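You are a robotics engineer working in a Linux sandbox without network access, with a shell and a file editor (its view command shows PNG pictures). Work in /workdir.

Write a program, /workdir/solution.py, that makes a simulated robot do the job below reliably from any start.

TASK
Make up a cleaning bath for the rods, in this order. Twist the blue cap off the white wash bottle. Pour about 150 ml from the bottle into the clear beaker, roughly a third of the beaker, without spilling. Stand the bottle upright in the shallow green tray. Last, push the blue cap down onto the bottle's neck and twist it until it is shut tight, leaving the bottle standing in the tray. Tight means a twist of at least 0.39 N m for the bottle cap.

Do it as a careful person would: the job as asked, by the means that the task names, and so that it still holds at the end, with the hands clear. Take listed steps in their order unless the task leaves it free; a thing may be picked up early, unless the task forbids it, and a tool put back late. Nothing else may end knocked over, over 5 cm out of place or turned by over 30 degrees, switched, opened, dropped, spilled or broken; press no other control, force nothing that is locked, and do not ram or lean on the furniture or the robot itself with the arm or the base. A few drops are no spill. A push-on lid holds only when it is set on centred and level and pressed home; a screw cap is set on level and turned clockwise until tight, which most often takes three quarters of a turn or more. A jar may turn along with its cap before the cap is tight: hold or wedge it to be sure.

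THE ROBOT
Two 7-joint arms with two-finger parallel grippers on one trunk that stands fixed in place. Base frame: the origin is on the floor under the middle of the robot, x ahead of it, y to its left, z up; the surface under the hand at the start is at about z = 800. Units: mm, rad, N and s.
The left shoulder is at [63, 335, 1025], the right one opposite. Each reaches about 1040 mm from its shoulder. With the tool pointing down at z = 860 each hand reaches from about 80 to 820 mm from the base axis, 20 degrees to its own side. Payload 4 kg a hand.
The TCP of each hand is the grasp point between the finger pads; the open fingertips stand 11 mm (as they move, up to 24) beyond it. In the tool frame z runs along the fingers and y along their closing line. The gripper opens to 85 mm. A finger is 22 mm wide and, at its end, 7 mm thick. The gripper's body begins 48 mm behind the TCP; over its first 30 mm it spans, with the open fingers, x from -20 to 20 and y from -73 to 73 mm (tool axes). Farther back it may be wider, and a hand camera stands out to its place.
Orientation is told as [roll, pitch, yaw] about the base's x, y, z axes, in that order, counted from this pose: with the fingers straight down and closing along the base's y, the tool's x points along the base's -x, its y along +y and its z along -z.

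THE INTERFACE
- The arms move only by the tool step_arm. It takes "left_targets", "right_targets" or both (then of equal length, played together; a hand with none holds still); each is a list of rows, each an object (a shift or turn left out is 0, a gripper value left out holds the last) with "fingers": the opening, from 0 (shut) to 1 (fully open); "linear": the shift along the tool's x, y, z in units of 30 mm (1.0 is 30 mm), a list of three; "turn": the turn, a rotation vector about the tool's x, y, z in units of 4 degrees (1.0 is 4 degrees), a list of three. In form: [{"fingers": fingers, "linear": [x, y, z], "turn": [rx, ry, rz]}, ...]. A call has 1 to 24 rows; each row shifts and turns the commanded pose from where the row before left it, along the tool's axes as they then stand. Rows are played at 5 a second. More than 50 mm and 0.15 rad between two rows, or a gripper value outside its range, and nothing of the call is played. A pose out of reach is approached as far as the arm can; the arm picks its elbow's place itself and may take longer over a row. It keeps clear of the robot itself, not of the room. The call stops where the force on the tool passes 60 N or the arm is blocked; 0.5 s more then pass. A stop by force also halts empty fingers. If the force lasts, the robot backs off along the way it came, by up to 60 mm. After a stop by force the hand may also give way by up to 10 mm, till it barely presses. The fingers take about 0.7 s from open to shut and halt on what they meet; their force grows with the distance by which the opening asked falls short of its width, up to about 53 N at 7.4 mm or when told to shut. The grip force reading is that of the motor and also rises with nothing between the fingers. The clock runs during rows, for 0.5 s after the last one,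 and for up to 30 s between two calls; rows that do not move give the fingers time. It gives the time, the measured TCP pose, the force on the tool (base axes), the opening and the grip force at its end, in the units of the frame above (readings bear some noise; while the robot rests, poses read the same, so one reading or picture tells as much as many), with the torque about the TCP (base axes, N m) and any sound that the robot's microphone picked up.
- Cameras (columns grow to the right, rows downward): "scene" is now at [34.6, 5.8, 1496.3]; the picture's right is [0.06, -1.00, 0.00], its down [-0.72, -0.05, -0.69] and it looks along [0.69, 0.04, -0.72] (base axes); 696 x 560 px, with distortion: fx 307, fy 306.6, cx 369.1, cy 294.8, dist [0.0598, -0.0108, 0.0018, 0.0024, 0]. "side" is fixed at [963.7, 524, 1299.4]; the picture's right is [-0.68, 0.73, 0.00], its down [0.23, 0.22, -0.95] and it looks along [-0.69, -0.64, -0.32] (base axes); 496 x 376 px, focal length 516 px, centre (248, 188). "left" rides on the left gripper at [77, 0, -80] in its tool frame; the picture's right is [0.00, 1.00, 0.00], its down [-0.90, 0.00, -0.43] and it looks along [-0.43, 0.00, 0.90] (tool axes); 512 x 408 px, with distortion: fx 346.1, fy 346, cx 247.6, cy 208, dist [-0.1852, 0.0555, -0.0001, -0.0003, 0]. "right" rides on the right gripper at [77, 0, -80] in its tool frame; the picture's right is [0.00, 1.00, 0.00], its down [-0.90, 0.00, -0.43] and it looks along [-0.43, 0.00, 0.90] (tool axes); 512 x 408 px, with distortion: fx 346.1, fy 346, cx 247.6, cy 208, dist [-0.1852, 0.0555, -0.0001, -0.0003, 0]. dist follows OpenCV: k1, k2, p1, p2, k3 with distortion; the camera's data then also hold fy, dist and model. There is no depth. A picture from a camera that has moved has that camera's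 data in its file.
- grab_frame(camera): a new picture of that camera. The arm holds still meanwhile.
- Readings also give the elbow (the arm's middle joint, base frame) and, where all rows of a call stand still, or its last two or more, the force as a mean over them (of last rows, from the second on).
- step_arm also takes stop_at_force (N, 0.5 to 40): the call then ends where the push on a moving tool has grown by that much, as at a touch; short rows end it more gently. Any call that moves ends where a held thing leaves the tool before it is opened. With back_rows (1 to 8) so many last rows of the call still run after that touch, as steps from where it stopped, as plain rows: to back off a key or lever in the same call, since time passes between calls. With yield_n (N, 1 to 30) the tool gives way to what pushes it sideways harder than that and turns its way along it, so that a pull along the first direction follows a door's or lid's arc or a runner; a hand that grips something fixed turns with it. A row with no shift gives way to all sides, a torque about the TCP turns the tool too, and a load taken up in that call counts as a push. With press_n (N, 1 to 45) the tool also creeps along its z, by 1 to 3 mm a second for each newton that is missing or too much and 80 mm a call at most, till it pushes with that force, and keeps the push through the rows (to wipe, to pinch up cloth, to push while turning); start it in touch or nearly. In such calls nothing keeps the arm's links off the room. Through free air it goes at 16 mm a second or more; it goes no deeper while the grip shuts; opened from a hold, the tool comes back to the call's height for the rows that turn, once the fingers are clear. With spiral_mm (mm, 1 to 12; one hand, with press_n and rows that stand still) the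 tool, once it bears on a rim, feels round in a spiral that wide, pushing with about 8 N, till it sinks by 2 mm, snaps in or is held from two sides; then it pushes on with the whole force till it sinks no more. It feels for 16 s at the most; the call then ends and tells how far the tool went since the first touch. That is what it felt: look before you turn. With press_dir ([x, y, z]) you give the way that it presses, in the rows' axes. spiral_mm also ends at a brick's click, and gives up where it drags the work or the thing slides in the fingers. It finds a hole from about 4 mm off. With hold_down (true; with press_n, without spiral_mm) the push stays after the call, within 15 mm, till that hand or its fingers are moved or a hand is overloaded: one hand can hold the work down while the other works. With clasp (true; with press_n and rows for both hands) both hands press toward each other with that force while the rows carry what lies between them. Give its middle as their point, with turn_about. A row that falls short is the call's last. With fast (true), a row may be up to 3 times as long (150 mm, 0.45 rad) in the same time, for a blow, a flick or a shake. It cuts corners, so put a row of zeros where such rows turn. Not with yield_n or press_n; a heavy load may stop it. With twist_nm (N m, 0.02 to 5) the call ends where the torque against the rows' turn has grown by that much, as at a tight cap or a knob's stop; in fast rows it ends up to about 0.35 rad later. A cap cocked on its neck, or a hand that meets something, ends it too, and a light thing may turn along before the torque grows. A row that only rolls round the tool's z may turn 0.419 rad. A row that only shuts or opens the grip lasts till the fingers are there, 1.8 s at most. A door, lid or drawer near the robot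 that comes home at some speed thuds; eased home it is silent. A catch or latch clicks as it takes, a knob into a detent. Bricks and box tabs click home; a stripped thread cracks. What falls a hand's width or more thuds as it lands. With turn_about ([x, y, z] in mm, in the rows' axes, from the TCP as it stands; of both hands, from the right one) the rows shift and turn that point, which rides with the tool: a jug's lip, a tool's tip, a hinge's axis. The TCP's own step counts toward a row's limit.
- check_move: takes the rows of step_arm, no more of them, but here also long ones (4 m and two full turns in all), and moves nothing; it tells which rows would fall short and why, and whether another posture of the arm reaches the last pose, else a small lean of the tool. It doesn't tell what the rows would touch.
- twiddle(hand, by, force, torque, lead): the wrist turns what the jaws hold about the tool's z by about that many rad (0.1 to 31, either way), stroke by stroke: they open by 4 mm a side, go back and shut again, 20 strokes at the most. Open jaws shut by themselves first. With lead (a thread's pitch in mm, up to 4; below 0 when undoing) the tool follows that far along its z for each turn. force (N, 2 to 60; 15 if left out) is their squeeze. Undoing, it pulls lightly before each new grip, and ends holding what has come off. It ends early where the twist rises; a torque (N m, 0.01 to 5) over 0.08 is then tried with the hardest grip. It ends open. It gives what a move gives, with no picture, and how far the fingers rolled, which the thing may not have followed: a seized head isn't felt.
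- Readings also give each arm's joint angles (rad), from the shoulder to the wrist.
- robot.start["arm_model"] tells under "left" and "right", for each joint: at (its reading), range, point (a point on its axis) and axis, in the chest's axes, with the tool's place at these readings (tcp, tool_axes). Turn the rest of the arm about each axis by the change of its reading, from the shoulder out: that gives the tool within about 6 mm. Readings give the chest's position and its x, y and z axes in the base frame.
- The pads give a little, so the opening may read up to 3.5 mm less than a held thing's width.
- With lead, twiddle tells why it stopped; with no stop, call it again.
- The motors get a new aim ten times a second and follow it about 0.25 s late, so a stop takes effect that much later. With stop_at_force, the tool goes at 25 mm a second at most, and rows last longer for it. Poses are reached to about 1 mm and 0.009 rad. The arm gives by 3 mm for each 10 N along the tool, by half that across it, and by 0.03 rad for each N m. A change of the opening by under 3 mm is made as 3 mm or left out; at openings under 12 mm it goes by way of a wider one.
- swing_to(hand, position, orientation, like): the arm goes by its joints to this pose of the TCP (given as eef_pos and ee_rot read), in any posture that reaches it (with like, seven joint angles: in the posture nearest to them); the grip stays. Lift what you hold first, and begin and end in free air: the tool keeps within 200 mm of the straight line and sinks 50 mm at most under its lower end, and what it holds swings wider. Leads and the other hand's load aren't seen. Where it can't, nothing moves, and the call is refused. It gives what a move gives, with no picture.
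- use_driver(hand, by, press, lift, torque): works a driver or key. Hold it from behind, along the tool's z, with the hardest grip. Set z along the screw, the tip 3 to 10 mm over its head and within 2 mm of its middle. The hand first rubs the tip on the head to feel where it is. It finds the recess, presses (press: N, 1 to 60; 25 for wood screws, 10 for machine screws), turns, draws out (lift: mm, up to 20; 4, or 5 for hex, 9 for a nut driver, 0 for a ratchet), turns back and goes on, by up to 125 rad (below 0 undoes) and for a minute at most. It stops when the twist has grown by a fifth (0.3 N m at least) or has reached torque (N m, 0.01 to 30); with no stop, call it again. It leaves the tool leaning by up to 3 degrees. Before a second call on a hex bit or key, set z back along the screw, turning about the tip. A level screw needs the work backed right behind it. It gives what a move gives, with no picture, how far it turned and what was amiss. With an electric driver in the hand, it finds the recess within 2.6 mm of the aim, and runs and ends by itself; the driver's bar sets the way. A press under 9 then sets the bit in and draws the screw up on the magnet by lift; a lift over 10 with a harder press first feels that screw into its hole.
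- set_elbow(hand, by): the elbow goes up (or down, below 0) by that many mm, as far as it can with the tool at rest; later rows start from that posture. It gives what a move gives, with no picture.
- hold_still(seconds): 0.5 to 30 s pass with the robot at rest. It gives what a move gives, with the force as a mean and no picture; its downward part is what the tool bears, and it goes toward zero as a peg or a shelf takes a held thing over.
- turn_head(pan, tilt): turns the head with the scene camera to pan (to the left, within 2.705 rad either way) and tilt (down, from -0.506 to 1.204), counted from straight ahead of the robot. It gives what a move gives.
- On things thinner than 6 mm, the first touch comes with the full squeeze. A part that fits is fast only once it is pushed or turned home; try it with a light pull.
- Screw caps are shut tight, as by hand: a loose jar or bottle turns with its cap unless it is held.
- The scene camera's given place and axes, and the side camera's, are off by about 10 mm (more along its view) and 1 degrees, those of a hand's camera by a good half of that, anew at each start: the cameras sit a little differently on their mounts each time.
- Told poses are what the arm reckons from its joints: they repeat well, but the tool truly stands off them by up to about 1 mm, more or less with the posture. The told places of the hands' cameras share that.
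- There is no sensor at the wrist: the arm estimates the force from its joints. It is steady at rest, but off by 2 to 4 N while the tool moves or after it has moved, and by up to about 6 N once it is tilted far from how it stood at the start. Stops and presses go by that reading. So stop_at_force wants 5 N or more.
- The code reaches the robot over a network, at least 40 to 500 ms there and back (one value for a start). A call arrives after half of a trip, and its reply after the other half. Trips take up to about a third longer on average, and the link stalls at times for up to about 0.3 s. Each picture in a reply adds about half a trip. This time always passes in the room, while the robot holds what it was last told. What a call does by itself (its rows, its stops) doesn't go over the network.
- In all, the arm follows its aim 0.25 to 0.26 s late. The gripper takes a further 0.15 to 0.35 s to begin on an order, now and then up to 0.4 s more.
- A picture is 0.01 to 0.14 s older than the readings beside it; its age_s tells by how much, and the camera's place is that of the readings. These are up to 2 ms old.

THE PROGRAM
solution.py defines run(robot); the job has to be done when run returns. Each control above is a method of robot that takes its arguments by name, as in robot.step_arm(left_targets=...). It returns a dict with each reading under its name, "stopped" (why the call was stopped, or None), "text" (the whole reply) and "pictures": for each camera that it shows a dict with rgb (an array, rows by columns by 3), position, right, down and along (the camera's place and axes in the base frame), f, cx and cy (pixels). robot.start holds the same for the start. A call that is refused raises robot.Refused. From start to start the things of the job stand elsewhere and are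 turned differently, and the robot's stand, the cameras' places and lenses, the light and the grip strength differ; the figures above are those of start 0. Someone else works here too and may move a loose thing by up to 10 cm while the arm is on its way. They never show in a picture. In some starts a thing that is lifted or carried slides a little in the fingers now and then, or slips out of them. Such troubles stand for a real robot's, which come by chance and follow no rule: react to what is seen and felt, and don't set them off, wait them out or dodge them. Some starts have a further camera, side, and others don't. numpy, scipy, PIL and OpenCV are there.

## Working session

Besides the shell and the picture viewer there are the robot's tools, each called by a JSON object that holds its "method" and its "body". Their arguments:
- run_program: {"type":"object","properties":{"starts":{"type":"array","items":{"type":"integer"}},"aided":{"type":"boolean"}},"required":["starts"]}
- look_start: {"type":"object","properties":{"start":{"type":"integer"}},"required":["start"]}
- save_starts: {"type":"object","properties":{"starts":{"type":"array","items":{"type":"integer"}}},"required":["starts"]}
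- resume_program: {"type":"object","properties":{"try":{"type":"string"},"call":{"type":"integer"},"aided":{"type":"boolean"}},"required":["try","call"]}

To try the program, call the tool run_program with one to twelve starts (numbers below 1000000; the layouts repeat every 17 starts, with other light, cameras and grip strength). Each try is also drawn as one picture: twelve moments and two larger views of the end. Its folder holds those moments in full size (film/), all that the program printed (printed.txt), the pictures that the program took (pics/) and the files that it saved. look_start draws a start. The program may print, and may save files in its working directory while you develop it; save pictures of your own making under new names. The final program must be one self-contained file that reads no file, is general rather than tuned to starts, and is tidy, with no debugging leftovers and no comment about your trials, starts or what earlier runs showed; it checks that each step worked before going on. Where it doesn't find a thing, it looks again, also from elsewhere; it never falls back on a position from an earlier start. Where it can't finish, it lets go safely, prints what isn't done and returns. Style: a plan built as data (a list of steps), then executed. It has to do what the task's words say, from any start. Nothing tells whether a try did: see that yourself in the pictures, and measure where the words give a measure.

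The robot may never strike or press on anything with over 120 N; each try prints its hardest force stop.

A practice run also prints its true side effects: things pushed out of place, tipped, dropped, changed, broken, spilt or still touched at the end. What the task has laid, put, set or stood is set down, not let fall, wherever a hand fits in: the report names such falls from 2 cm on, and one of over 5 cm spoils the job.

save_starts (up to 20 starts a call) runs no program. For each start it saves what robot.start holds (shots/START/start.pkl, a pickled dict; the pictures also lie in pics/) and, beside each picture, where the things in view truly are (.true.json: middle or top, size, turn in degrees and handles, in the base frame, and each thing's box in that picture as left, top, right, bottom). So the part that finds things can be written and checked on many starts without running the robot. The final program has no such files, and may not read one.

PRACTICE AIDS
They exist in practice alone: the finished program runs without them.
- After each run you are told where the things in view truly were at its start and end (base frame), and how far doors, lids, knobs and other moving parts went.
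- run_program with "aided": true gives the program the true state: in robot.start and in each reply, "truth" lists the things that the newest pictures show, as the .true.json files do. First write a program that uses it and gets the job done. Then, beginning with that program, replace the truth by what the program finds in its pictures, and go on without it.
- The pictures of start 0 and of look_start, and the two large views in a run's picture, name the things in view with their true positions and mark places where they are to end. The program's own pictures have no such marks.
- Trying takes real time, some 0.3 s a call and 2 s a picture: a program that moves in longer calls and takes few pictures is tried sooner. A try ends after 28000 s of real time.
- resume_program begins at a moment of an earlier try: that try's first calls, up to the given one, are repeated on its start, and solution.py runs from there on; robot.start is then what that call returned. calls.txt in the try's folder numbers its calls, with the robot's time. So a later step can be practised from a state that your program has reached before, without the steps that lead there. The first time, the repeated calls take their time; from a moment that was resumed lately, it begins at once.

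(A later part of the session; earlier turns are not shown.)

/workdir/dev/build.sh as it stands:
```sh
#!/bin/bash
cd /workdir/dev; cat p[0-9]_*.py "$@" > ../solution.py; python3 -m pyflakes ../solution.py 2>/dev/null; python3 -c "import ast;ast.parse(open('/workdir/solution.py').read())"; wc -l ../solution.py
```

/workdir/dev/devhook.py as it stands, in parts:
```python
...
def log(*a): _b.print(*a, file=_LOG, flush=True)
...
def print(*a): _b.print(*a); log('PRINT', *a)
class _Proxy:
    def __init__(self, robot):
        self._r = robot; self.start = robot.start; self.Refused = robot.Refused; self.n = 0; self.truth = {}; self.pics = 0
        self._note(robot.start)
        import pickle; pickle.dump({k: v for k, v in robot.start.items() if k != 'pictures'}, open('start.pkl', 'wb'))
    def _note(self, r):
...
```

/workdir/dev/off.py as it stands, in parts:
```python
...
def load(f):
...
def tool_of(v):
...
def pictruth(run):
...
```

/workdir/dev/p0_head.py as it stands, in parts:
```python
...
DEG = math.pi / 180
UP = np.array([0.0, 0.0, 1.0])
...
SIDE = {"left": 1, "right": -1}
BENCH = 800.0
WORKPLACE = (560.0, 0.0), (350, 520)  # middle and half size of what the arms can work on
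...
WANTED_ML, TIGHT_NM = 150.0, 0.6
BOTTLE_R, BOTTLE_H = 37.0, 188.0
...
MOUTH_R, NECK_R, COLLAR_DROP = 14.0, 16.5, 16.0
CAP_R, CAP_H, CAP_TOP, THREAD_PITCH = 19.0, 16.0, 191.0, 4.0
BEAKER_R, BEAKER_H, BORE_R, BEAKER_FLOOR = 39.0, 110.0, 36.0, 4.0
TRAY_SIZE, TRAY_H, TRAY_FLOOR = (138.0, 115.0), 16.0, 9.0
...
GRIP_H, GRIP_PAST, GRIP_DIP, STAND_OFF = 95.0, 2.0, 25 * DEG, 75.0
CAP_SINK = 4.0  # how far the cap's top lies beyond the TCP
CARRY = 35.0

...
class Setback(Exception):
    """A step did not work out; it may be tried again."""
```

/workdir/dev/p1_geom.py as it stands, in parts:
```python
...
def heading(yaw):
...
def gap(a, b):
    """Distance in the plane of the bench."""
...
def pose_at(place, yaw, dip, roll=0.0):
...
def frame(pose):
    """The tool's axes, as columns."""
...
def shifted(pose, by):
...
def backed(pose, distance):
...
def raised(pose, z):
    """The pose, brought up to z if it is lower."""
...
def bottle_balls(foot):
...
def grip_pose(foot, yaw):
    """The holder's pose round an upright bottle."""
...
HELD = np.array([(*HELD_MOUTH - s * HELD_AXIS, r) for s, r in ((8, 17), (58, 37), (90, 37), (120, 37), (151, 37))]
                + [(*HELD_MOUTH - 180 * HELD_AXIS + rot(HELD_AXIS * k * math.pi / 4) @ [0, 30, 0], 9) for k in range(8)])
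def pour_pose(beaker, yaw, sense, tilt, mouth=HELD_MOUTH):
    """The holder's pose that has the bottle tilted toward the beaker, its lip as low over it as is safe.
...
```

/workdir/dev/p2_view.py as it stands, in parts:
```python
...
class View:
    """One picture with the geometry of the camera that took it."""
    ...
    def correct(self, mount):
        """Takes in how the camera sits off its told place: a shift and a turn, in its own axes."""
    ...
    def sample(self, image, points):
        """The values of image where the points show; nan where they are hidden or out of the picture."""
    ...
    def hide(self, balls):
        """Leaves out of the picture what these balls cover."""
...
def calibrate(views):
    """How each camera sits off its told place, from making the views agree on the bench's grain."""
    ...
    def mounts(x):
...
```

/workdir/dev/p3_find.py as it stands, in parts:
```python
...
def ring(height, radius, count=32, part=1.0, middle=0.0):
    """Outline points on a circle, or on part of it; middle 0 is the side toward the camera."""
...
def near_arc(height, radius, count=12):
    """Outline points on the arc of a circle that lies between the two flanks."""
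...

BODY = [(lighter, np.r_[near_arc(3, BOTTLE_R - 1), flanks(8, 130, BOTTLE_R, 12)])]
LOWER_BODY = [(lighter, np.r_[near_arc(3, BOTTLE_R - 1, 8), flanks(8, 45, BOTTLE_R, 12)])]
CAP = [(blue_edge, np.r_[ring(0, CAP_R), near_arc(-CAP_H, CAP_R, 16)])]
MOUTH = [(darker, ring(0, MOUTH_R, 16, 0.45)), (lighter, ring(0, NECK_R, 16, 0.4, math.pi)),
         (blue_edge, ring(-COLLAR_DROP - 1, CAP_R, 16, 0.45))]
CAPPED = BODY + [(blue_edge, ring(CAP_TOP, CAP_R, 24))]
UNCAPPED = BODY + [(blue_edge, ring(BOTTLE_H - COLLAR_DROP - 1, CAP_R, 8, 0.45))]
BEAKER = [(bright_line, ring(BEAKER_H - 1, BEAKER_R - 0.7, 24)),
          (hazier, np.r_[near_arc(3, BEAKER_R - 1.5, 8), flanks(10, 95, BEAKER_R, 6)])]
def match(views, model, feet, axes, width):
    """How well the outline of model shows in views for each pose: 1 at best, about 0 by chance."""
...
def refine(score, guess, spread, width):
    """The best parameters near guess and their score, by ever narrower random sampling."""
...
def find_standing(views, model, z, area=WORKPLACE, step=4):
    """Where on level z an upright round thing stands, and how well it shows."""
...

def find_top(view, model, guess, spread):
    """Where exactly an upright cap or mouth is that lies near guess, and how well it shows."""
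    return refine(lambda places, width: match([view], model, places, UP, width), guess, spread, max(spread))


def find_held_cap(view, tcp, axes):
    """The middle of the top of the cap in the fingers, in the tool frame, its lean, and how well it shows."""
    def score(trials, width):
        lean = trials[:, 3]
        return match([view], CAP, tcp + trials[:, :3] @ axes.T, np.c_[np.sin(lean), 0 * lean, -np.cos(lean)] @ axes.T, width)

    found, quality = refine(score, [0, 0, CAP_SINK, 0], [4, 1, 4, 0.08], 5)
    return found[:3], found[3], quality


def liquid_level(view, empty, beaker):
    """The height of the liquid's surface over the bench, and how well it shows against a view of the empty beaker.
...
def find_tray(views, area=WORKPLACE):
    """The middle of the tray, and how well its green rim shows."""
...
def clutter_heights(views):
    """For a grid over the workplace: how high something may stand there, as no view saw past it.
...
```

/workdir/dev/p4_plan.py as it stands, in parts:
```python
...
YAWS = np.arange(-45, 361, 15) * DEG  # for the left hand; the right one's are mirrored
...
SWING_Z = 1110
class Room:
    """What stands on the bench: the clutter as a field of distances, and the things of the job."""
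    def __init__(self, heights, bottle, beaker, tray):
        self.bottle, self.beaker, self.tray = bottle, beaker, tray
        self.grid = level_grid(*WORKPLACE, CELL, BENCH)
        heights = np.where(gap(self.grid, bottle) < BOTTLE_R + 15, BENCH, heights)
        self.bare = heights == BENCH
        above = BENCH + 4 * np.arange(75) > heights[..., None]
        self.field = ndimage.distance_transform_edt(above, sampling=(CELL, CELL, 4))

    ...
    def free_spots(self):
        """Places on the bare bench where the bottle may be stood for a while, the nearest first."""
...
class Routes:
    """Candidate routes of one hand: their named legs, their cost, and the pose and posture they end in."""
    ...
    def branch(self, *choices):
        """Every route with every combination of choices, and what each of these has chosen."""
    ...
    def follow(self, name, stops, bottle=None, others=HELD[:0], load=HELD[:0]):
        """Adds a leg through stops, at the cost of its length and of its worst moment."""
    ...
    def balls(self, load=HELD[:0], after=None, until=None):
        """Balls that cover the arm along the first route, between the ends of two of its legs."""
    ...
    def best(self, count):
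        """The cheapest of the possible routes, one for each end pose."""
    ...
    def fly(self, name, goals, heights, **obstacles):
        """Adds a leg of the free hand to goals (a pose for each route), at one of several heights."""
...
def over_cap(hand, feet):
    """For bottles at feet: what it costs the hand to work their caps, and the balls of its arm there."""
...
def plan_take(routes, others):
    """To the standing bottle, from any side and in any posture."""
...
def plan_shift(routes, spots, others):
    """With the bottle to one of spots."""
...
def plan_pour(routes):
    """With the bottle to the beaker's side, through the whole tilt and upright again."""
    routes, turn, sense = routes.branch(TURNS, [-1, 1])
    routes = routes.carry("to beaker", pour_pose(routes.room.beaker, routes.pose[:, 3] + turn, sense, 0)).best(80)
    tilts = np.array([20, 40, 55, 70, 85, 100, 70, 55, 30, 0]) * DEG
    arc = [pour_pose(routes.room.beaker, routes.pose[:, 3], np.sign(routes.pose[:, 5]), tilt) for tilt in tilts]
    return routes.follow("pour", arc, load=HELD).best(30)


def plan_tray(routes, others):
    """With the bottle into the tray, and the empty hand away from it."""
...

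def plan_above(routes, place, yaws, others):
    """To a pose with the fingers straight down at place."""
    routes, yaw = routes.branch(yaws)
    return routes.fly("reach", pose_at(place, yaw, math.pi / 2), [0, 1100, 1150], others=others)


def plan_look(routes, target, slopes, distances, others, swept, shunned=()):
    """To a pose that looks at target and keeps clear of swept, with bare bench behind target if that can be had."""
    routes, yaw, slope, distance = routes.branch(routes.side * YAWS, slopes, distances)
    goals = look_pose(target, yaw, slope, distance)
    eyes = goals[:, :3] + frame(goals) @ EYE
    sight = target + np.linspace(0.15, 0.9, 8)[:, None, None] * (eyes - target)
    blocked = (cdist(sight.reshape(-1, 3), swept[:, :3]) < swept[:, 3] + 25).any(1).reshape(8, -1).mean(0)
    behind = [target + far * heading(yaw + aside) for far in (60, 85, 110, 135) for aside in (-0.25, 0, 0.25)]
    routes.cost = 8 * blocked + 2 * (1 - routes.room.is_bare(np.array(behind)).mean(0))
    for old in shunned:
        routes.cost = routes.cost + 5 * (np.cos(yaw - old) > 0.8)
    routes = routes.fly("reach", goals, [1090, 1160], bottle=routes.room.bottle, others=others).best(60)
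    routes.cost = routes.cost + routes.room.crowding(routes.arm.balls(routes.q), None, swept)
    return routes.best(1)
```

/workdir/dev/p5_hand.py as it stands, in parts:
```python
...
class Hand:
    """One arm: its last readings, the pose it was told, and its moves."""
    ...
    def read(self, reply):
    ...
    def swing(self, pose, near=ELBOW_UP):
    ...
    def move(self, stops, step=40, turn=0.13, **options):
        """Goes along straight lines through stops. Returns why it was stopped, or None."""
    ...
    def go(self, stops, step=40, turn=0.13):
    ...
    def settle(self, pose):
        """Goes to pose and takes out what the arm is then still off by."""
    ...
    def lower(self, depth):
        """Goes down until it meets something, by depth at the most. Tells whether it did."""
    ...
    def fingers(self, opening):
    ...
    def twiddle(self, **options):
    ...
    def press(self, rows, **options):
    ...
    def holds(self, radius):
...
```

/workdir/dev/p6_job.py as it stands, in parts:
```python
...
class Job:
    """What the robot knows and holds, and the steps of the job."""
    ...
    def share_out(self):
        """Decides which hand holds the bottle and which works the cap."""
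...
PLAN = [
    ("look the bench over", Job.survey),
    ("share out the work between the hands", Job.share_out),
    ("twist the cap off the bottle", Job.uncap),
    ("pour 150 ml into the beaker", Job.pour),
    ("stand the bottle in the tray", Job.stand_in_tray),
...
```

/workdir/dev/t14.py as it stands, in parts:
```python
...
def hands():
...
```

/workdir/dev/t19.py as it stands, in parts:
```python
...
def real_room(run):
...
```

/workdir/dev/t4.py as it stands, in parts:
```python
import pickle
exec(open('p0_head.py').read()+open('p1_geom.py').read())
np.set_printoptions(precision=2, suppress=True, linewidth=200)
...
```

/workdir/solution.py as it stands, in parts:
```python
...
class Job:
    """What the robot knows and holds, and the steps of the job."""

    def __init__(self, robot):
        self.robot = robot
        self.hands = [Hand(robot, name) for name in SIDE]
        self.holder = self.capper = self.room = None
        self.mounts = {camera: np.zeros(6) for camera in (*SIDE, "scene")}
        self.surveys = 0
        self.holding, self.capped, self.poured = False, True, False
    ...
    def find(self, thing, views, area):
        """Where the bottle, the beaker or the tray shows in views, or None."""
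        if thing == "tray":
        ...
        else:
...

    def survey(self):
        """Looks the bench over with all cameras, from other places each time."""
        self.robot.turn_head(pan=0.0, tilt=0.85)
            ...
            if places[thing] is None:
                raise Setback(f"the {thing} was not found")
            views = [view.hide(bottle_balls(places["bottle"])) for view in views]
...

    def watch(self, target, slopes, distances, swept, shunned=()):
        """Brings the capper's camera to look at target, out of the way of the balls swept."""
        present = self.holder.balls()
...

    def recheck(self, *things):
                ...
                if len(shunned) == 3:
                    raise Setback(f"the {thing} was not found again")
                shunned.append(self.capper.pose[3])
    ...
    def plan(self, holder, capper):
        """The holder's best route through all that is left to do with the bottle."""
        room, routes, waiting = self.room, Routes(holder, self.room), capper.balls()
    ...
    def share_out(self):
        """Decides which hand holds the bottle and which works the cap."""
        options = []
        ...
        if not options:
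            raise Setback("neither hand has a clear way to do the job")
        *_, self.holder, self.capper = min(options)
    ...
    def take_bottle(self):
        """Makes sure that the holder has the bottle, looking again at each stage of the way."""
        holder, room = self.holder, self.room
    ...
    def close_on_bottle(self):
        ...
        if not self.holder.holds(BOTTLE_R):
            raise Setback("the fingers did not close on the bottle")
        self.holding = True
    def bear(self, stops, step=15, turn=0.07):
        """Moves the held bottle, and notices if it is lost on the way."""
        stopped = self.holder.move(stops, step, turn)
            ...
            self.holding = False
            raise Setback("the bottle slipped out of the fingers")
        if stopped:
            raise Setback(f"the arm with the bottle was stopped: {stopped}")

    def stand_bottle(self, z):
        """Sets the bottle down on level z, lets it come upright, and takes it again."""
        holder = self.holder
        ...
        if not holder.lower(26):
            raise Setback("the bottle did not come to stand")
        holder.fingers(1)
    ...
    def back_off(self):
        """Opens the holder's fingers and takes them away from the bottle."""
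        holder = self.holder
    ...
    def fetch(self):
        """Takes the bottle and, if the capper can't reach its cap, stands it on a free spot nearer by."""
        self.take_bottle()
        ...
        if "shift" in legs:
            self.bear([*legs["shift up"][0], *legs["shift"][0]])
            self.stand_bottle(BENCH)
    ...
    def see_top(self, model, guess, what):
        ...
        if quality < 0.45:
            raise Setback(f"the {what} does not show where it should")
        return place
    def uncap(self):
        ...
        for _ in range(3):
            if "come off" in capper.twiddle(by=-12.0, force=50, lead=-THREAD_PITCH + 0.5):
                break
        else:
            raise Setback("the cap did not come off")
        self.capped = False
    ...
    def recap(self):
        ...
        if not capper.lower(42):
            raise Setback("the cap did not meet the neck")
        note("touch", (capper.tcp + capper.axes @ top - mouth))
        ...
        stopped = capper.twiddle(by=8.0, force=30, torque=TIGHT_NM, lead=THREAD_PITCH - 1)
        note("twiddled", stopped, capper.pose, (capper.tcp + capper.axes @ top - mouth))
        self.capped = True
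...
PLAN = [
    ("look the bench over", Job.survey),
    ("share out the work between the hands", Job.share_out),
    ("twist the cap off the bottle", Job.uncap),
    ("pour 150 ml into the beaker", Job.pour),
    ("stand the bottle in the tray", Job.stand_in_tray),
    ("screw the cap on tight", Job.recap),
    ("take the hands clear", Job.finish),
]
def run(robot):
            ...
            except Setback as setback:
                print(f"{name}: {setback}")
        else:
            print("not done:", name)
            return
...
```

```bash
cd /workdir/dev && cat >> devhook.py <<'EOF'
_share = Job.share_out
def _dump(self):
    import pickle; pickle.dump(dict(room=self.room.__dict__, q=[h.q for h in self.hands], pose=[h.pose for h in self.hands], mounts=self.mounts), open('room.pkl', 'wb'))
    return _share(self)
PLAN[:] = [(n, _dump if s is _share else s) for n, s in PLAN]
EOF
grep -A1 'swing_to' ../runs/010_start22/log.txt | sed -n '19,24p' | cut -c1-250; python3 - <<'EOF'
exec(open('/workdir/dev/t19.py').read().split("if __name__=='__main__':\n  ims")[0])
import inspect
room,HH=real_room('010_start22')
class R: start=pickle.load(open('/workdir/runs/010_start22/start.pkl','rb'))
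job=Job(R); job.room=room
note=lambda *a: print(*[str(x)[:100] for x in a])
for h,g in zip(job.hands,hands().values()): h.pose,h.q=g.pose,g.q; print(h.q)
job.share_out()
EOF
```

```text
      r [456.6, -327.8, 1110.3] [-0.003, 0.139, 2.967] F[-1.8, 0.3, -0.6] Tz-0.08 o85.0 g0.1 q[0.28, 0.09, 0.29, 1.57, -0.01, 1.35, -0.16]
--
19 swing_to 58.9 {'hand': 'right', 'position': [543.29, -252.18, 1110.0], 'like': [-0.74, 0.96, -1.02, 1.09, -0.35, 1.65, -1.41], 'orientation': [-0.0, -1.13, 1.83]}    
      r [543.3, -252.3, 1110.3] [-0.003, -1.138, 1.838] F[-3.6, -2.6, -6.1] Tz-0.57 o85.0 g0.1 q[-0.73, 0.94, -0.97, 1.09, -0.38, 1.66, -1.38]
[ 0.35  0.09  0.36  1.57 -0.01  1.35 -0.16]
[ 0.35  0.09  0.36  1.57 -0.01  1.35 -0.16]
plan left [3.65] {'swing': [508.9, -124.3, 1110.0, 5.0, 0.4, 0.0], 'reach': [508.9, -124.3, 926.7, 5.0, 0.4, 0.0], 'g
plan right [5.01] {'swing': [543.1, -251.7, 1110.0, 1.8, 0.4, 0.0], 'reach': [543.1, -251.7, 926.7, 1.8, 0.4, 0.0], 'g
```

View /workdir/pics/m.png

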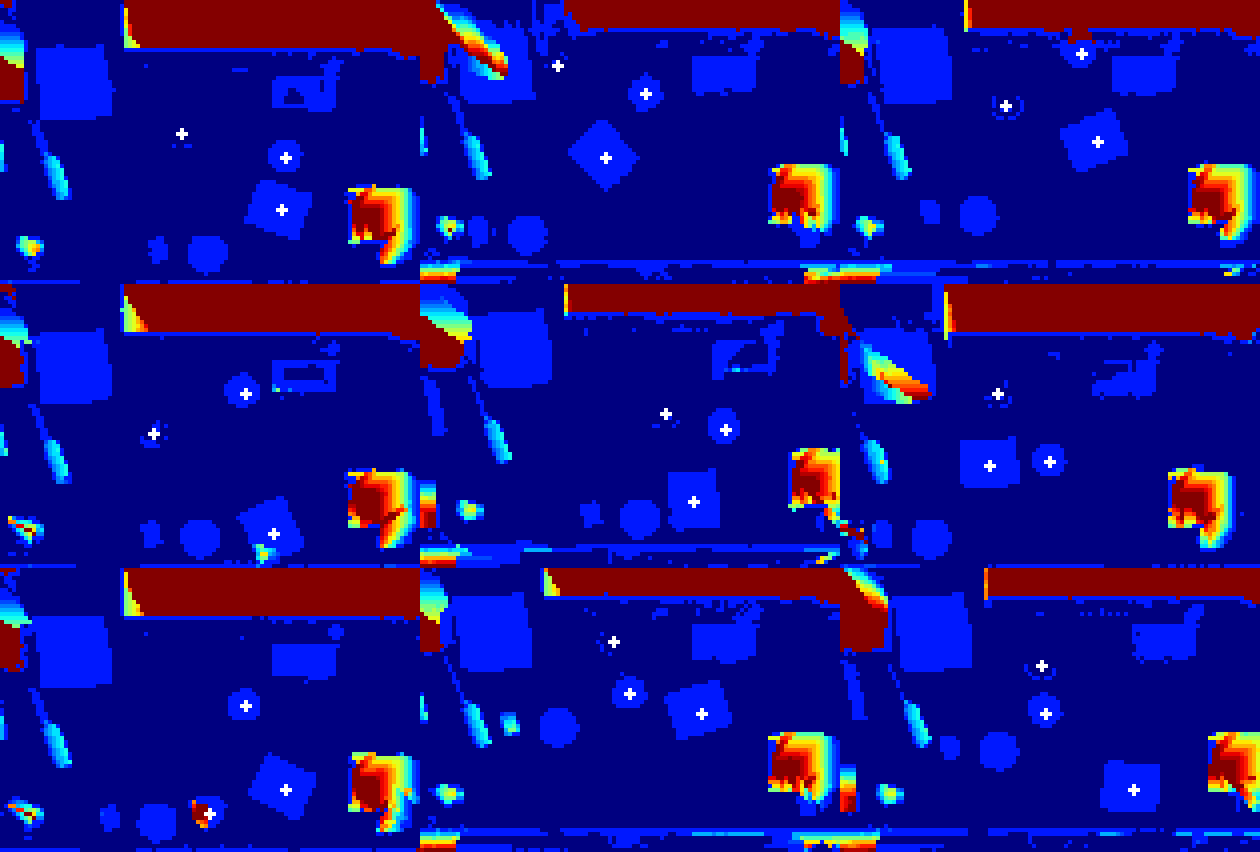

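```bash
cd /workdir/dev && python3 - <<'EOF'
s=open('p3_find.py').read()
s=s.replace('''CAP = [(blue_edge, np.r_[ring(0, CAP_R), near_arc(-CAP_H, CAP_R, 16)])]
MOUTH = [(darker, ring(0, MOUTH_R, 16, 0.45)), (lighter, ring(0, NECK_R, 16, 0.4, math.pi)),
         (blue_edge, ring(-COLLAR_DROP - 1, CAP_R, 16, 0.45))]
''','''CAP = [(blue_edge, np.r_[ring(0, CAP_R, 20, 0.42, math.pi), near_arc(-CAP_H, CAP_R, 20)]),
       (lighter, ring(0, CAP_R, 12, 0.35))]
MOUTH = [(darker, ring(0, MOUTH_R, 12, 0.3)), (blue_edge, ring(-COLLAR_DROP - 1, CAP_R, 24, 0.48))]
''')
s=s.replace('''def find_top(view, model, guess, spread):
    """Where exactly an upright cap or mouth is that lies near guess, and how well it shows."""
    return refine(lambda places, width: match([view], model, places, UP, width), guess, spread, max(spread))
''','''def find_near(view, model, guess, spread):
    """Where exactly an upright round thing is that lies near guess and as high, and how well it shows."""
    place, quality = refine(lambda places, width: match([view], model, places, UP, width), guess, [spread, spread, 0], spread)
    return place, quality * (gap(place, guess) < 3 * spread)
''')
s=s.replace('''        return match([view], CAP, tcp + trials[:, :3] @ axes.T, np.c_[np.sin(lean), 0 * lean, -np.cos(lean)] @ axes.T, width)
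''','''        upward = np.c_[np.sin(lean), 0 * lean, -np.cos(lean)]
        return match([view], CAP, tcp + trials[:, :3] @ axes.T, upward @ axes.T, width) - lean ** 2
''')
open('p3_find.py','w').write(s)
s=open('p4_plan.py').read()
s=s.replace('''        heights = np.where(gap(self.grid, bottle) < BOTTLE_R + 15, BENCH, heights)
''','''        heights = np.where(np.minimum(gap(self.grid, bottle), gap(self.grid, beaker)) < BEAKER_R + 15, BENCH, heights)
        heights = np.where(gap(self.grid, tray) < 70, BENCH + TRAY_H, heights)
''')
open('p4_plan.py','w').write(s)
EOF
cat > p6_job.py <<'EOF'
# ---------------------------------------------------------------- the job

SURVEY = np.array([(427, 167, 1163, -66, 68, -75), (403, 158, 1119, -93, 45, -177),
                   (580, 286, 1114, -52, 53, -156), (456, 328, 1110, 190, 98, 0)]) * [1, 1, 1, DEG, DEG, DEG]
NEARBY = (150, 150)  # half size of the area searched for a thing that may have been moved


class Job:
    """What the robot knows and holds, and the steps of the job."""

    def __init__(self, robot):
        self.robot = robot
        self.hands = [Hand(robot, name) for name in SIDE]
        self.holder = self.capper = self.room = None
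        self.mounts = {camera: np.zeros(6) for camera in (*SIDE, "scene")}
        self.surveys = 0
        self.holding, self.opened, self.poured = False, False, False
        self.ml, self.tilt = 0.0, 50.0
        self.cap_bias = None

    # Looking.

    def snap(self, camera):
        return View(camera, self.robot.grab_frame(camera=camera)["pictures"][camera]).correct(self.mounts[camera])

    def snap_past_arms(self, camera):
        return self.snap(camera).hide(np.concatenate([hand.balls() for hand in self.hands]))

    def find(self, thing, views, area, level=BENCH):
        """Where the bottle, the beaker or the tray shows in views, or None."""
        if thing == "tray":
            place, quality = find_tray(views, area)
        elif thing == "beaker":
            place, quality = find_standing(views, BEAKER, level, area, 5)
        else:
            place, quality = find_standing(views, UNCAPPED if self.opened else CAPPED, level, area, 7)
        note("find", thing, place, quality)
        return place if quality > 0.4 else None

    def see(self, hand, model, guess, spread, what):
        """Where exactly the hand's camera sees a thing that should be at guess."""
        place, quality = find_near(self.snap(hand.name), model, guess, spread)
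        note("see", what, place, quality)
        if quality < 0.4:
            raise Setback(f"the {what} does not show where it should")
        return place

    def survey(self):
        """Looks the bench over with all cameras, from other places each time."""
        self.robot.turn_head(pan=0.0, tilt=0.85)
        views, aside = [], self.surveys * np.array([-15, 20 * (-1) ** self.surveys, 15])
        self.surveys += 1
        for pose in shifted(SURVEY, np.tile(aside, (len(SURVEY), 1))):
            for hand in self.hands:
                hand.swing(pose * [1, hand.side, 1, hand.side, 1, hand.side])
            views += [self.snap_past_arms(hand.name) for hand in self.hands]
        views.append(self.snap_past_arms("scene"))
        self.mounts = calibrate(views)
        views = [view.correct(self.mounts[view.camera]) for view in views]
        places = {}
        for thing in ("bottle", "beaker", "tray"):
            places[thing] = self.find(thing, views, WORKPLACE)
            if places[thing] is None:
                raise Setback(f"the {thing} was not found")
            views = [view.hide(bottle_balls(places["bottle"])) for view in views]
        self.room = Room(clutter_heights(views), **places)

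    def watch(self, target, swept=HELD[:0], slopes=(50, 65), distances=(420,), shunned=()):
        """Brings the capper's camera to look at target, out of the way of the balls swept."""
        present = self.holder.balls()
        route = plan_look(Routes(self.capper, self.room), target, np.array(slopes) * DEG, distances,
                          present, np.r_[present, swept], shunned)
        note("watch", route.pose[0], route.cost)
        self.capper.go(route.legs["reach"][0])

    def locate(self, *things):
        """Finds things again, if need be from other sides. Returns those that were not where they had been."""
        room, moved, views, shunned = self.room, [], [], []
        for thing in things:
            old = getattr(room, thing)
            while True:
                views = views or [self.snap_past_arms(camera) for camera in (self.capper.name, "scene")]
                if thing != "bottle":
                    views = [view.hide(bottle_balls(room.bottle + self.lift() * UP)) for view in views]
                place = self.find(thing, views, (old, NEARBY), old[2])
                if place is not None:
                    break
                if len(shunned) == 3:
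                    raise Setback(f"the {thing} was not found again")
                views, shunned = [], shunned + [self.capper.pose[3]]
                self.watch(old + 50 * UP, shunned=shunned)
            setattr(room, thing, place)
            moved += [thing] * bool(gap(place, old) > 10)
        return moved

    def confirm(self, *things):
        moved = self.locate(*things)
        if moved:
            raise Setback(f"the {moved[0]} has been moved")

    # The holder.

    def plan(self, holder, capper):
        """The holder's best route through all that is left to do with the bottle."""
        room, routes, waiting = self.room, Routes(holder, self.room), capper.balls()
        (here, _), (_, capping) = over_cap(capper, np.array([room.bottle, room.tray]))
        if not self.holding:
            routes = plan_take(routes, waiting)
        if not self.opened and here > 0.3:
            spots = room.free_spots()
            routes = plan_shift(routes, spots[over_cap(capper, spots)[0] < 0.05][:12:2], waiting)
        if not self.poured:
            routes = plan_pour(routes)
        routes = plan_tray(routes, capping)
        note("plan", holder.name, routes.cost, {k: (v[0, -1, :4] / [1, 1, 1, DEG]).round().astype(int).tolist() for k, v in routes.legs.items() if k in ("grip", "shift", "to beaker", "to tray")})
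        return routes

    def share_out(self):
        """Decides which hand holds the bottle and which works the cap."""
        options = []
        for holder, capper in (self.hands, self.hands[::-1]):
            try:
                route = self.plan(holder, capper)
            except Setback:
                continue
            cost = route.cost[0] + ("shift" in route.legs) + over_cap(capper, self.room.tray[None])[0][0]
            options.append((cost, holder.name, holder, capper))
        if not options:
            raise Setback("neither hand has a clear way to do the job")
        *_, self.holder, self.capper = min(options)

    def lift(self):
        """How far the bottle is off what it last stood on."""
        return self.holder.pose[2] - GRIP_H - self.room.bottle[2] if self.holding else 0.0

    def take_bottle(self):
        """Makes sure that the holder has the bottle, looking again at each stage of the way."""
        holder, room = self.holder, self.room
        if self.holding:
            return
        route = self.plan(holder, self.capper)
        holder.swing(route.legs["swing"][0, 0], route.swept[0])
        self.watch((room.bottle + room.beaker) / 2 + 50 * UP, route.balls(until="grip"), distances=[450])
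        self.confirm("bottle", "beaker")
        holder.go(route.legs["reach"][0])
        for distance in (STAND_OFF / 2, 0):
            room.bottle = self.see(holder, LOWER_BODY, room.bottle, 6, "bottle")
            aligned = backed(grip_pose(room.bottle, holder.pose[3]), distance)
            holder.go([backed(aligned, STAND_OFF / 2), aligned], 12)
        self.close_on_bottle()

    def close_on_bottle(self):
        self.holder.fingers(0)
        if not self.holder.holds(BOTTLE_R):
            raise Setback("the fingers did not close on the bottle")
        self.holding = True

    def bear(self, stops, step=15, turn=0.07):
        """Moves the held bottle, and notices if it is lost on the way."""
        stopped = self.holder.move(stops, step, turn)
        foot = self.holder.pose[:3] - GRIP_PAST * heading(self.holder.pose[3])
        self.room.bottle = np.r_[foot[:2], self.room.bottle[2]]
        if not self.holder.holds(BOTTLE_R):
            self.holding = False
            raise Setback("the bottle slipped out of the fingers")
        if stopped:
            raise Setback(f"the arm with the bottle was stopped: {stopped}")

    def bring(self, thing):
        """Carries the bottle to the beaker or the tray, with the other hand's camera on it. Returns the route."""
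        self.take_bottle()
        route, leg = self.plan(self.holder, self.capper), "to " + thing
        self.watch(getattr(self.room, thing) + 30 * UP, route.balls(HELD, until=leg))
        self.confirm(thing)
        self.bear([*route.legs[leg + " up"][0], *route.legs[leg][0]])
        return route

    def stand_bottle(self, z):
        """Sets the bottle down on level z, lets it come upright, and takes it again."""
        holder, room = self.holder, self.room
        self.bear([shifted(holder.pose, UP * (z + GRIP_H + 20 - holder.pose[2]))])
        if not holder.lower(36):
            raise Setback("the bottle did not come to stand")
        holder.fingers(1)
        self.holding, room.bottle[2] = False, z
        room.bottle = self.see(holder, LOWER_BODY, room.bottle, 4, "bottle")
        holder.go([grip_pose(room.bottle, holder.pose[3])], 8)
        self.close_on_bottle()

    def back_off(self):
        """Opens the holder's fingers and takes them away from the bottle."""
        holder = self.holder
        self.holding = False
        holder.fingers(1)
        if holder.pose[2] < SWING_Z - 5:
            ahead = (self.room.bottle - holder.pose[:3]) @ heading(holder.pose[3])
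            away = backed(holder.pose, np.clip(STAND_OFF - ahead, 0, STAND_OFF))
            holder.go([away], 12)
            holder.go([raised(away, SWING_Z)], 25)

    def fetch(self):
        """Takes the bottle and, if the capper can't reach its cap, stands it on a free spot nearer by."""
        self.take_bottle()
        legs = self.plan(self.holder, self.capper).legs
        if "shift" in legs:
            self.bear([*legs["shift up"][0], *legs["shift"][0]])
        if self.lift() > 10:
            self.stand_bottle(BENCH)

    # The cap.

    def hover(self, place, turn):
        """Brings the capper's fingers over place, with room for its wrist to turn from there."""
        route = plan_above(Routes(self.capper, self.room), place, turn, self.holder.balls()[13:])
        self.capper.go(route.legs["reach"][0])

    def straddle_cap(self, top):
        """Brings the open fingers down round the cap on the bottle. Returns the middle of its top."""
        capper = self.capper
        capper.fingers(0.7)
        for height in (25, CAP_SINK):
            top = self.see(capper, CAP, top, 4, "cap")
            capper.settle(pose_at(top + height * UP, capper.pose[3], math.pi / 2))
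        return top

    def see_cap_and_mouth(self):
        """From over the open bottle: its mouth, and the held cap's top in the tool frame with its lean."""
        capper, view = self.capper, self.snap(self.capper.name)
        mouth, mouth_shows = find_near(view, MOUTH, self.room.bottle + BOTTLE_H * UP, 4)
        cap, cap_shows = find_held_cap(view, capper.tcp, capper.axes)
        note("cap and mouth", mouth, mouth_shows, cap, cap_shows)
        if not capper.holds(CAP_R) or cap_shows < 0.4:
            raise Setback("the cap is not in the fingers")
        if mouth_shows < 0.4:
            raise Setback("the bottle's open mouth does not show")
        return mouth, cap

    def uncap(self):
        self.fetch()
        capper, top = self.capper, self.room.bottle + CAP_TOP * UP
        self.hover(top + CAP_HOVER * UP, 0)
        top = self.straddle_cap(top)
        if not any("come off" in capper.twiddle(by=-12.0, force=50, lead=-THREAD_PITCH) for _ in range(2)):
            raise Setback("the cap did not come off")
        capper.go([raised(capper.pose, top[2] + CAP_HOVER)], 12)
        mouth, cap = self.see_cap_and_mouth()
        # The cap now hangs level and right over the mouth: what the camera makes of it otherwise is the camera's error.
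        self.cap_bias = cap - [(mouth - capper.tcp) @ capper.axes[:, 0], cap[1], CAP_SINK, 0]
        self.opened = True

    # The pour.

    def pour(self):
        holder, room, camera = self.holder, self.room, self.capper.name
        route = self.bring("beaker")
        self.watch(room.beaker + 65 * UP, route.balls(HELD, after="to beaker", until="pour"), [26, 34], [310, 380])
        self.confirm("beaker")
        place, yaw, sense = room.beaker, holder.pose[3], np.sign(route.legs["pour"][0, 0, 5])
        before = self.snap(camera)
        beaker, shows = find_near(before, BEAKER, place, 4)
        note("beaker", beaker, shows)

        def tip(*tilts):
            self.bear([pour_pose(place, yaw, sense, tilt * DEG) for tilt in tilts], 10, 0.06)

        tip(0, 20, 40, 50)
        try:
            while self.ml < WANTED_ML - 5:
                if self.tilt > 104:
                    raise Setback("the bottle gave too little")
                tip(self.tilt)
                self.robot.hold_still(seconds=1.5)
                view = self.snap(camera)
                still = match([view], BEAKER, beaker[None], UP, 0)[0]
                if still < 0.4 * shows:
                    raise Setback("the beaker is not where it was")
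                level, quality = liquid_level(view, before, beaker)
                if quality > 0.3:
                    self.ml = math.pi * BORE_R ** 2 * (level - BEAKER_FLOOR) / 1000
                note("pour", self.tilt, level, quality, self.ml, still)
                self.tilt += np.clip((WANTED_ML - self.ml) / 35, 0.3, 3.0)
        finally:
            if self.holding:
                tip(55, 40, 20, 0)
        self.poured = True
        level, quality = liquid_level(self.snap(camera), before, beaker)
        note("poured", level, quality, math.pi * BORE_R ** 2 * (level - BEAKER_FLOOR) / 1000)

    def stand_in_tray(self):
        self.bring("tray")
        self.confirm("tray")
        self.stand_bottle(self.room.tray[2])

    def recap(self):
        capper = self.capper
        self.hover(self.room.bottle + (CAP_TOP + CAP_HOVER) * UP, -math.pi)
        mouth, cap = self.see_cap_and_mouth()
        *top, lean = cap - self.cap_bias

        def height():
            return (capper.tcp + capper.axes @ top - mouth)[2]

        pose = pose_at(mouth + (CAP_H + 10) * UP, capper.pose[3], math.pi / 2 + lean)
        capper.settle(shifted(pose, -frame(pose) @ top))
        if not capper.lower(CAP_H + 12):
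            raise Setback("the cap did not meet the neck")
        note("touch", top, lean, height())
        capper.press([{}] * 5, press_n=12)
        note("pressed", height())
        stopped = capper.press([{"turn": [0, 0, 3]}] * 15, press_n=12, twist_nm=TIGHT_NM, turn_about=top)
        note("turned", stopped, capper.pose, height())
        capper.fingers(0.7)
        capper.go([pose_at(mouth + 35 * UP, capper.pose[3], math.pi / 2)], 12)
        self.straddle_cap(mouth + (CAP_TOP - BOTTLE_H + 1) * UP)
        stopped = capper.twiddle(by=8.0, force=30, torque=TIGHT_NM, lead=THREAD_PITCH)
        note("twiddled", stopped, capper.pose)
        capper.fingers(0.7)
        capper.go([shifted(capper.pose, 60 * UP)], 15)
        self.see(capper, CAP, mouth + 3 * UP, 4, "cap")
        self.opened = False

    def finish(self):
        self.back_off()
        self.watch(self.room.bottle + 90 * UP)
        self.locate("bottle", "tray")

    def recover(self):
        if self.holder and not self.holding:
            self.back_off()
            self.locate("bottle")


PLAN = [
    ("look the bench over", Job.survey),
    ("share out the work between the hands", Job.share_out),
    ("twist the cap off the bottle", Job.uncap),
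    ("pour 150 ml into the beaker", Job.pour),
    ("stand the bottle in the tray", Job.stand_in_tray),
    ("screw the cap on tight", Job.recap),
    ("take the hands clear", Job.finish),
]


def run(robot):
    job = Job(robot)
    for name, step in PLAN:
        for attempt in range(4):
            try:
                if attempt:
                    job.recover()
                step(job)
                break
            except Setback as setback:
                print(f"{name}: {setback}")
        else:
            print("not done:", name)
            return
    print("done")


EOF
python3 - <<'EOF'
s=open('p4_plan.py').read()
a=s.index('def plan_above'); b=s.index('def plan_look')
s=s[:a]+'''def plan_above(routes, place, turn, others):
    """To a pose with the fingers straight down at place, from which the wrist can go on to turn."""
    routes, yaw = routes.branch(routes.side * YAWS)
    routes = routes.fly("reach", pose_at(place, yaw, math.pi / 2), [0, 1100, 1150], others=others).best(20)
    work = [routes.pose + [0, 0, -CAP_HOVER, turned, 0, 0] for turned in (0, turn - 0.5, turn + 0.5)]
    return routes.follow("work", work).best(1)


'''+s[b:]
open('p4_plan.py','w').write(s)
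s=open('p3_find.py').read()
s=s.replace("    return found[:3], found[3], quality\n","    return found, quality\n").replace('''    found, quality = refine(score, [0, 0, CAP_SINK, 0], [4, 1, 4, 0.08], 5)
    return found, quality
''','''    return refine(score, [0, 0, CAP_SINK, 0], [4, 1, 4, 0.08], 5)
''')
open('p3_find.py','w').write(s)
s=open('p0_head.py').read()
s=s.replace("CARRY = 35.0","CAP_HOVER = 62.0  # from this height over the cap's seat the camera sees the mouth past the held cap\nCARRY = 35.0")
open('p0_head.py','w').write(s)
EOF
cat > t18.py <<'EOF'
exec(open('/workdir/dev/off.py').read())
run='010_start22'; V,_=survey(run); T=pictruth(run)
for i in (19,20,22,37,39,42,45):
    v=V[i-1]; tcp,ax=tool_of(v)
    c,q=find_held_cap(v,tcp,ax)
    print(i,c,round(q,2),'true',ax.T@(T[i-1]['cap'][0]-tcp)-[0,0,8],T[i-1]['cap'][1])
for i,m,h in ((17,CAP,97),(18,CAP,97),(19,MOUTH,94),(42,MOUTH,94),(44,MOUTH,94),(17,MOUTH,94),(19,CAP,97)):
    v=V[i-1]; g=T[i-1]['bottle'][0]+[0,0,h]
    p,q=find_near(v,m,g+[4,-4,0],4)
    print(i,p-g,round(q,2))
EOF
python3 t18.py; ./build.sh devhook.py
```

```text
19 [-2.92 -0.36  7.72 -0.01] 0.76 true [-0.03 -0.08  6.88] 0
20 [-3.04 -0.34  8.05 -0.01] 0.7 true [-0.03  0.15  6.71] 12
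22 [-3.39 -0.31  8.48 -0.02] 0.72 true [0.12 0.11 6.32] 43
37 [-3.23 -0.37  8.2  -0.02] 0.73 true [0.24 0.06 6.37] 43
39 [-3.27 -0.26  8.52 -0.01] 0.83 true [-0.53  0.23  7.25] 22
42 [-3.1  -0.2   8.28 -0.  ] 0.82 true [-0.11  0.56  6.08] 0
45 [-3.05 -0.3   8.26 -0.  ] 0.81 true [-0.77  0.6   6.58] 0
17 [-0.82 -0.89  0.  ] 0.76
18 [-1.   -1.42  0.  ] 0.71
19 [ 0.05 -1.78  0.  ] 0.93
42 [-1.21 -1.26  0.  ] 0.95
44 [-1.34 -1.31  0.  ] 0.95
17 [-0.99 -1.14  0.  ] 0.63
19 [-0.67 -0.73  0.  ] 0.43
1222 ../solution.py
```

```bash
cd /workdir/dev && python3 - <<'EOF'
s=open('p3_find.py').read()
s=s.replace('''BODY = [(lighter''','''def blue(view, points):
    return np.clip(view.sample(view.blue, points[1]) / 0.15 - 1, -1, 1)


def not_blue(view, points):
    return -blue(view, points)


BODY = [(lighter''',1)
s=s.replace('''       (lighter, ring(0, CAP_R, 12, 0.35))]
MOUTH = [(darker, ring(0, MOUTH_R, 12, 0.3)), (blue_edge, ring(-COLLAR_DROP - 1, CAP_R, 24, 0.48))]
''','''       (lighter, ring(0, CAP_R, 8, 0.35)), (blue, ring(0, 9, 12))]
MOUTH = [(darker, ring(0, MOUTH_R, 12, 0.3)), (blue_edge, ring(-COLLAR_DROP - 1, CAP_R, 24, 0.48)),
         (not_blue, ring(0, 9, 12, 0.5))]
''')
open('p3_find.py','w').write(s)
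EOF
python3 t18.py; ./build.sh devhook.py
cat > /workdir/lg <<'EOF'
#!/bin/bash
# compact log: notes, prints, stops
for r in "$@"; do echo "== $r"; grep -E 'NOTE|PRINT|STOP|REFUSED|Error|cpu' /workdir/runs/$r/log.txt | grep -v 'NOTE watch\|NOTE pour .* 0.0 0' | sed -E 's/ +/ /g; s/NOTE //; s/\{.(left|right)_targets[^}]*\}//' | cut -c1-${W:-150}; done
EOF
chmod +x /workdir/lg
```

```text
19 [-2.95 -0.38  7.83  0.  ] 0.78 true [-0.03 -0.08  6.88] 0
20 [-3.12 -0.36  8.18 -0.  ] 0.75 true [-0.03  0.15  6.71] 12
22 [-3.29 -0.44  8.56 -0.01] 0.8 true [0.12 0.11 6.32] 43
37 [-3.32 -0.55  8.37 -0.02] 0.8 true [0.24 0.06 6.37] 43
39 [-3.27 -0.32  8.56 -0.01] 0.88 true [-0.53  0.23  7.25] 22
42 [-3.11 -0.22  8.26 -0.01] 0.87 true [-0.11  0.56  6.08] 0
45 [-3.08 -0.31  8.25 -0.01] 0.86 true [-0.77  0.6   6.58] 0
17 [-0.89 -0.76  0.  ] 0.85
18 [-0.94 -1.32  0.  ] 0.78
19 [ 0.02 -1.8   0.  ] 0.93
42 [-1.25 -1.51  0.  ] 0.8
44 [-1.27 -1.48  0.  ] 0.81
17 [-0.99 -1.14  0.  ] 0.22
19 [  6.84 -25.81   0.  ] 0.0
1231 ../solution.py
```

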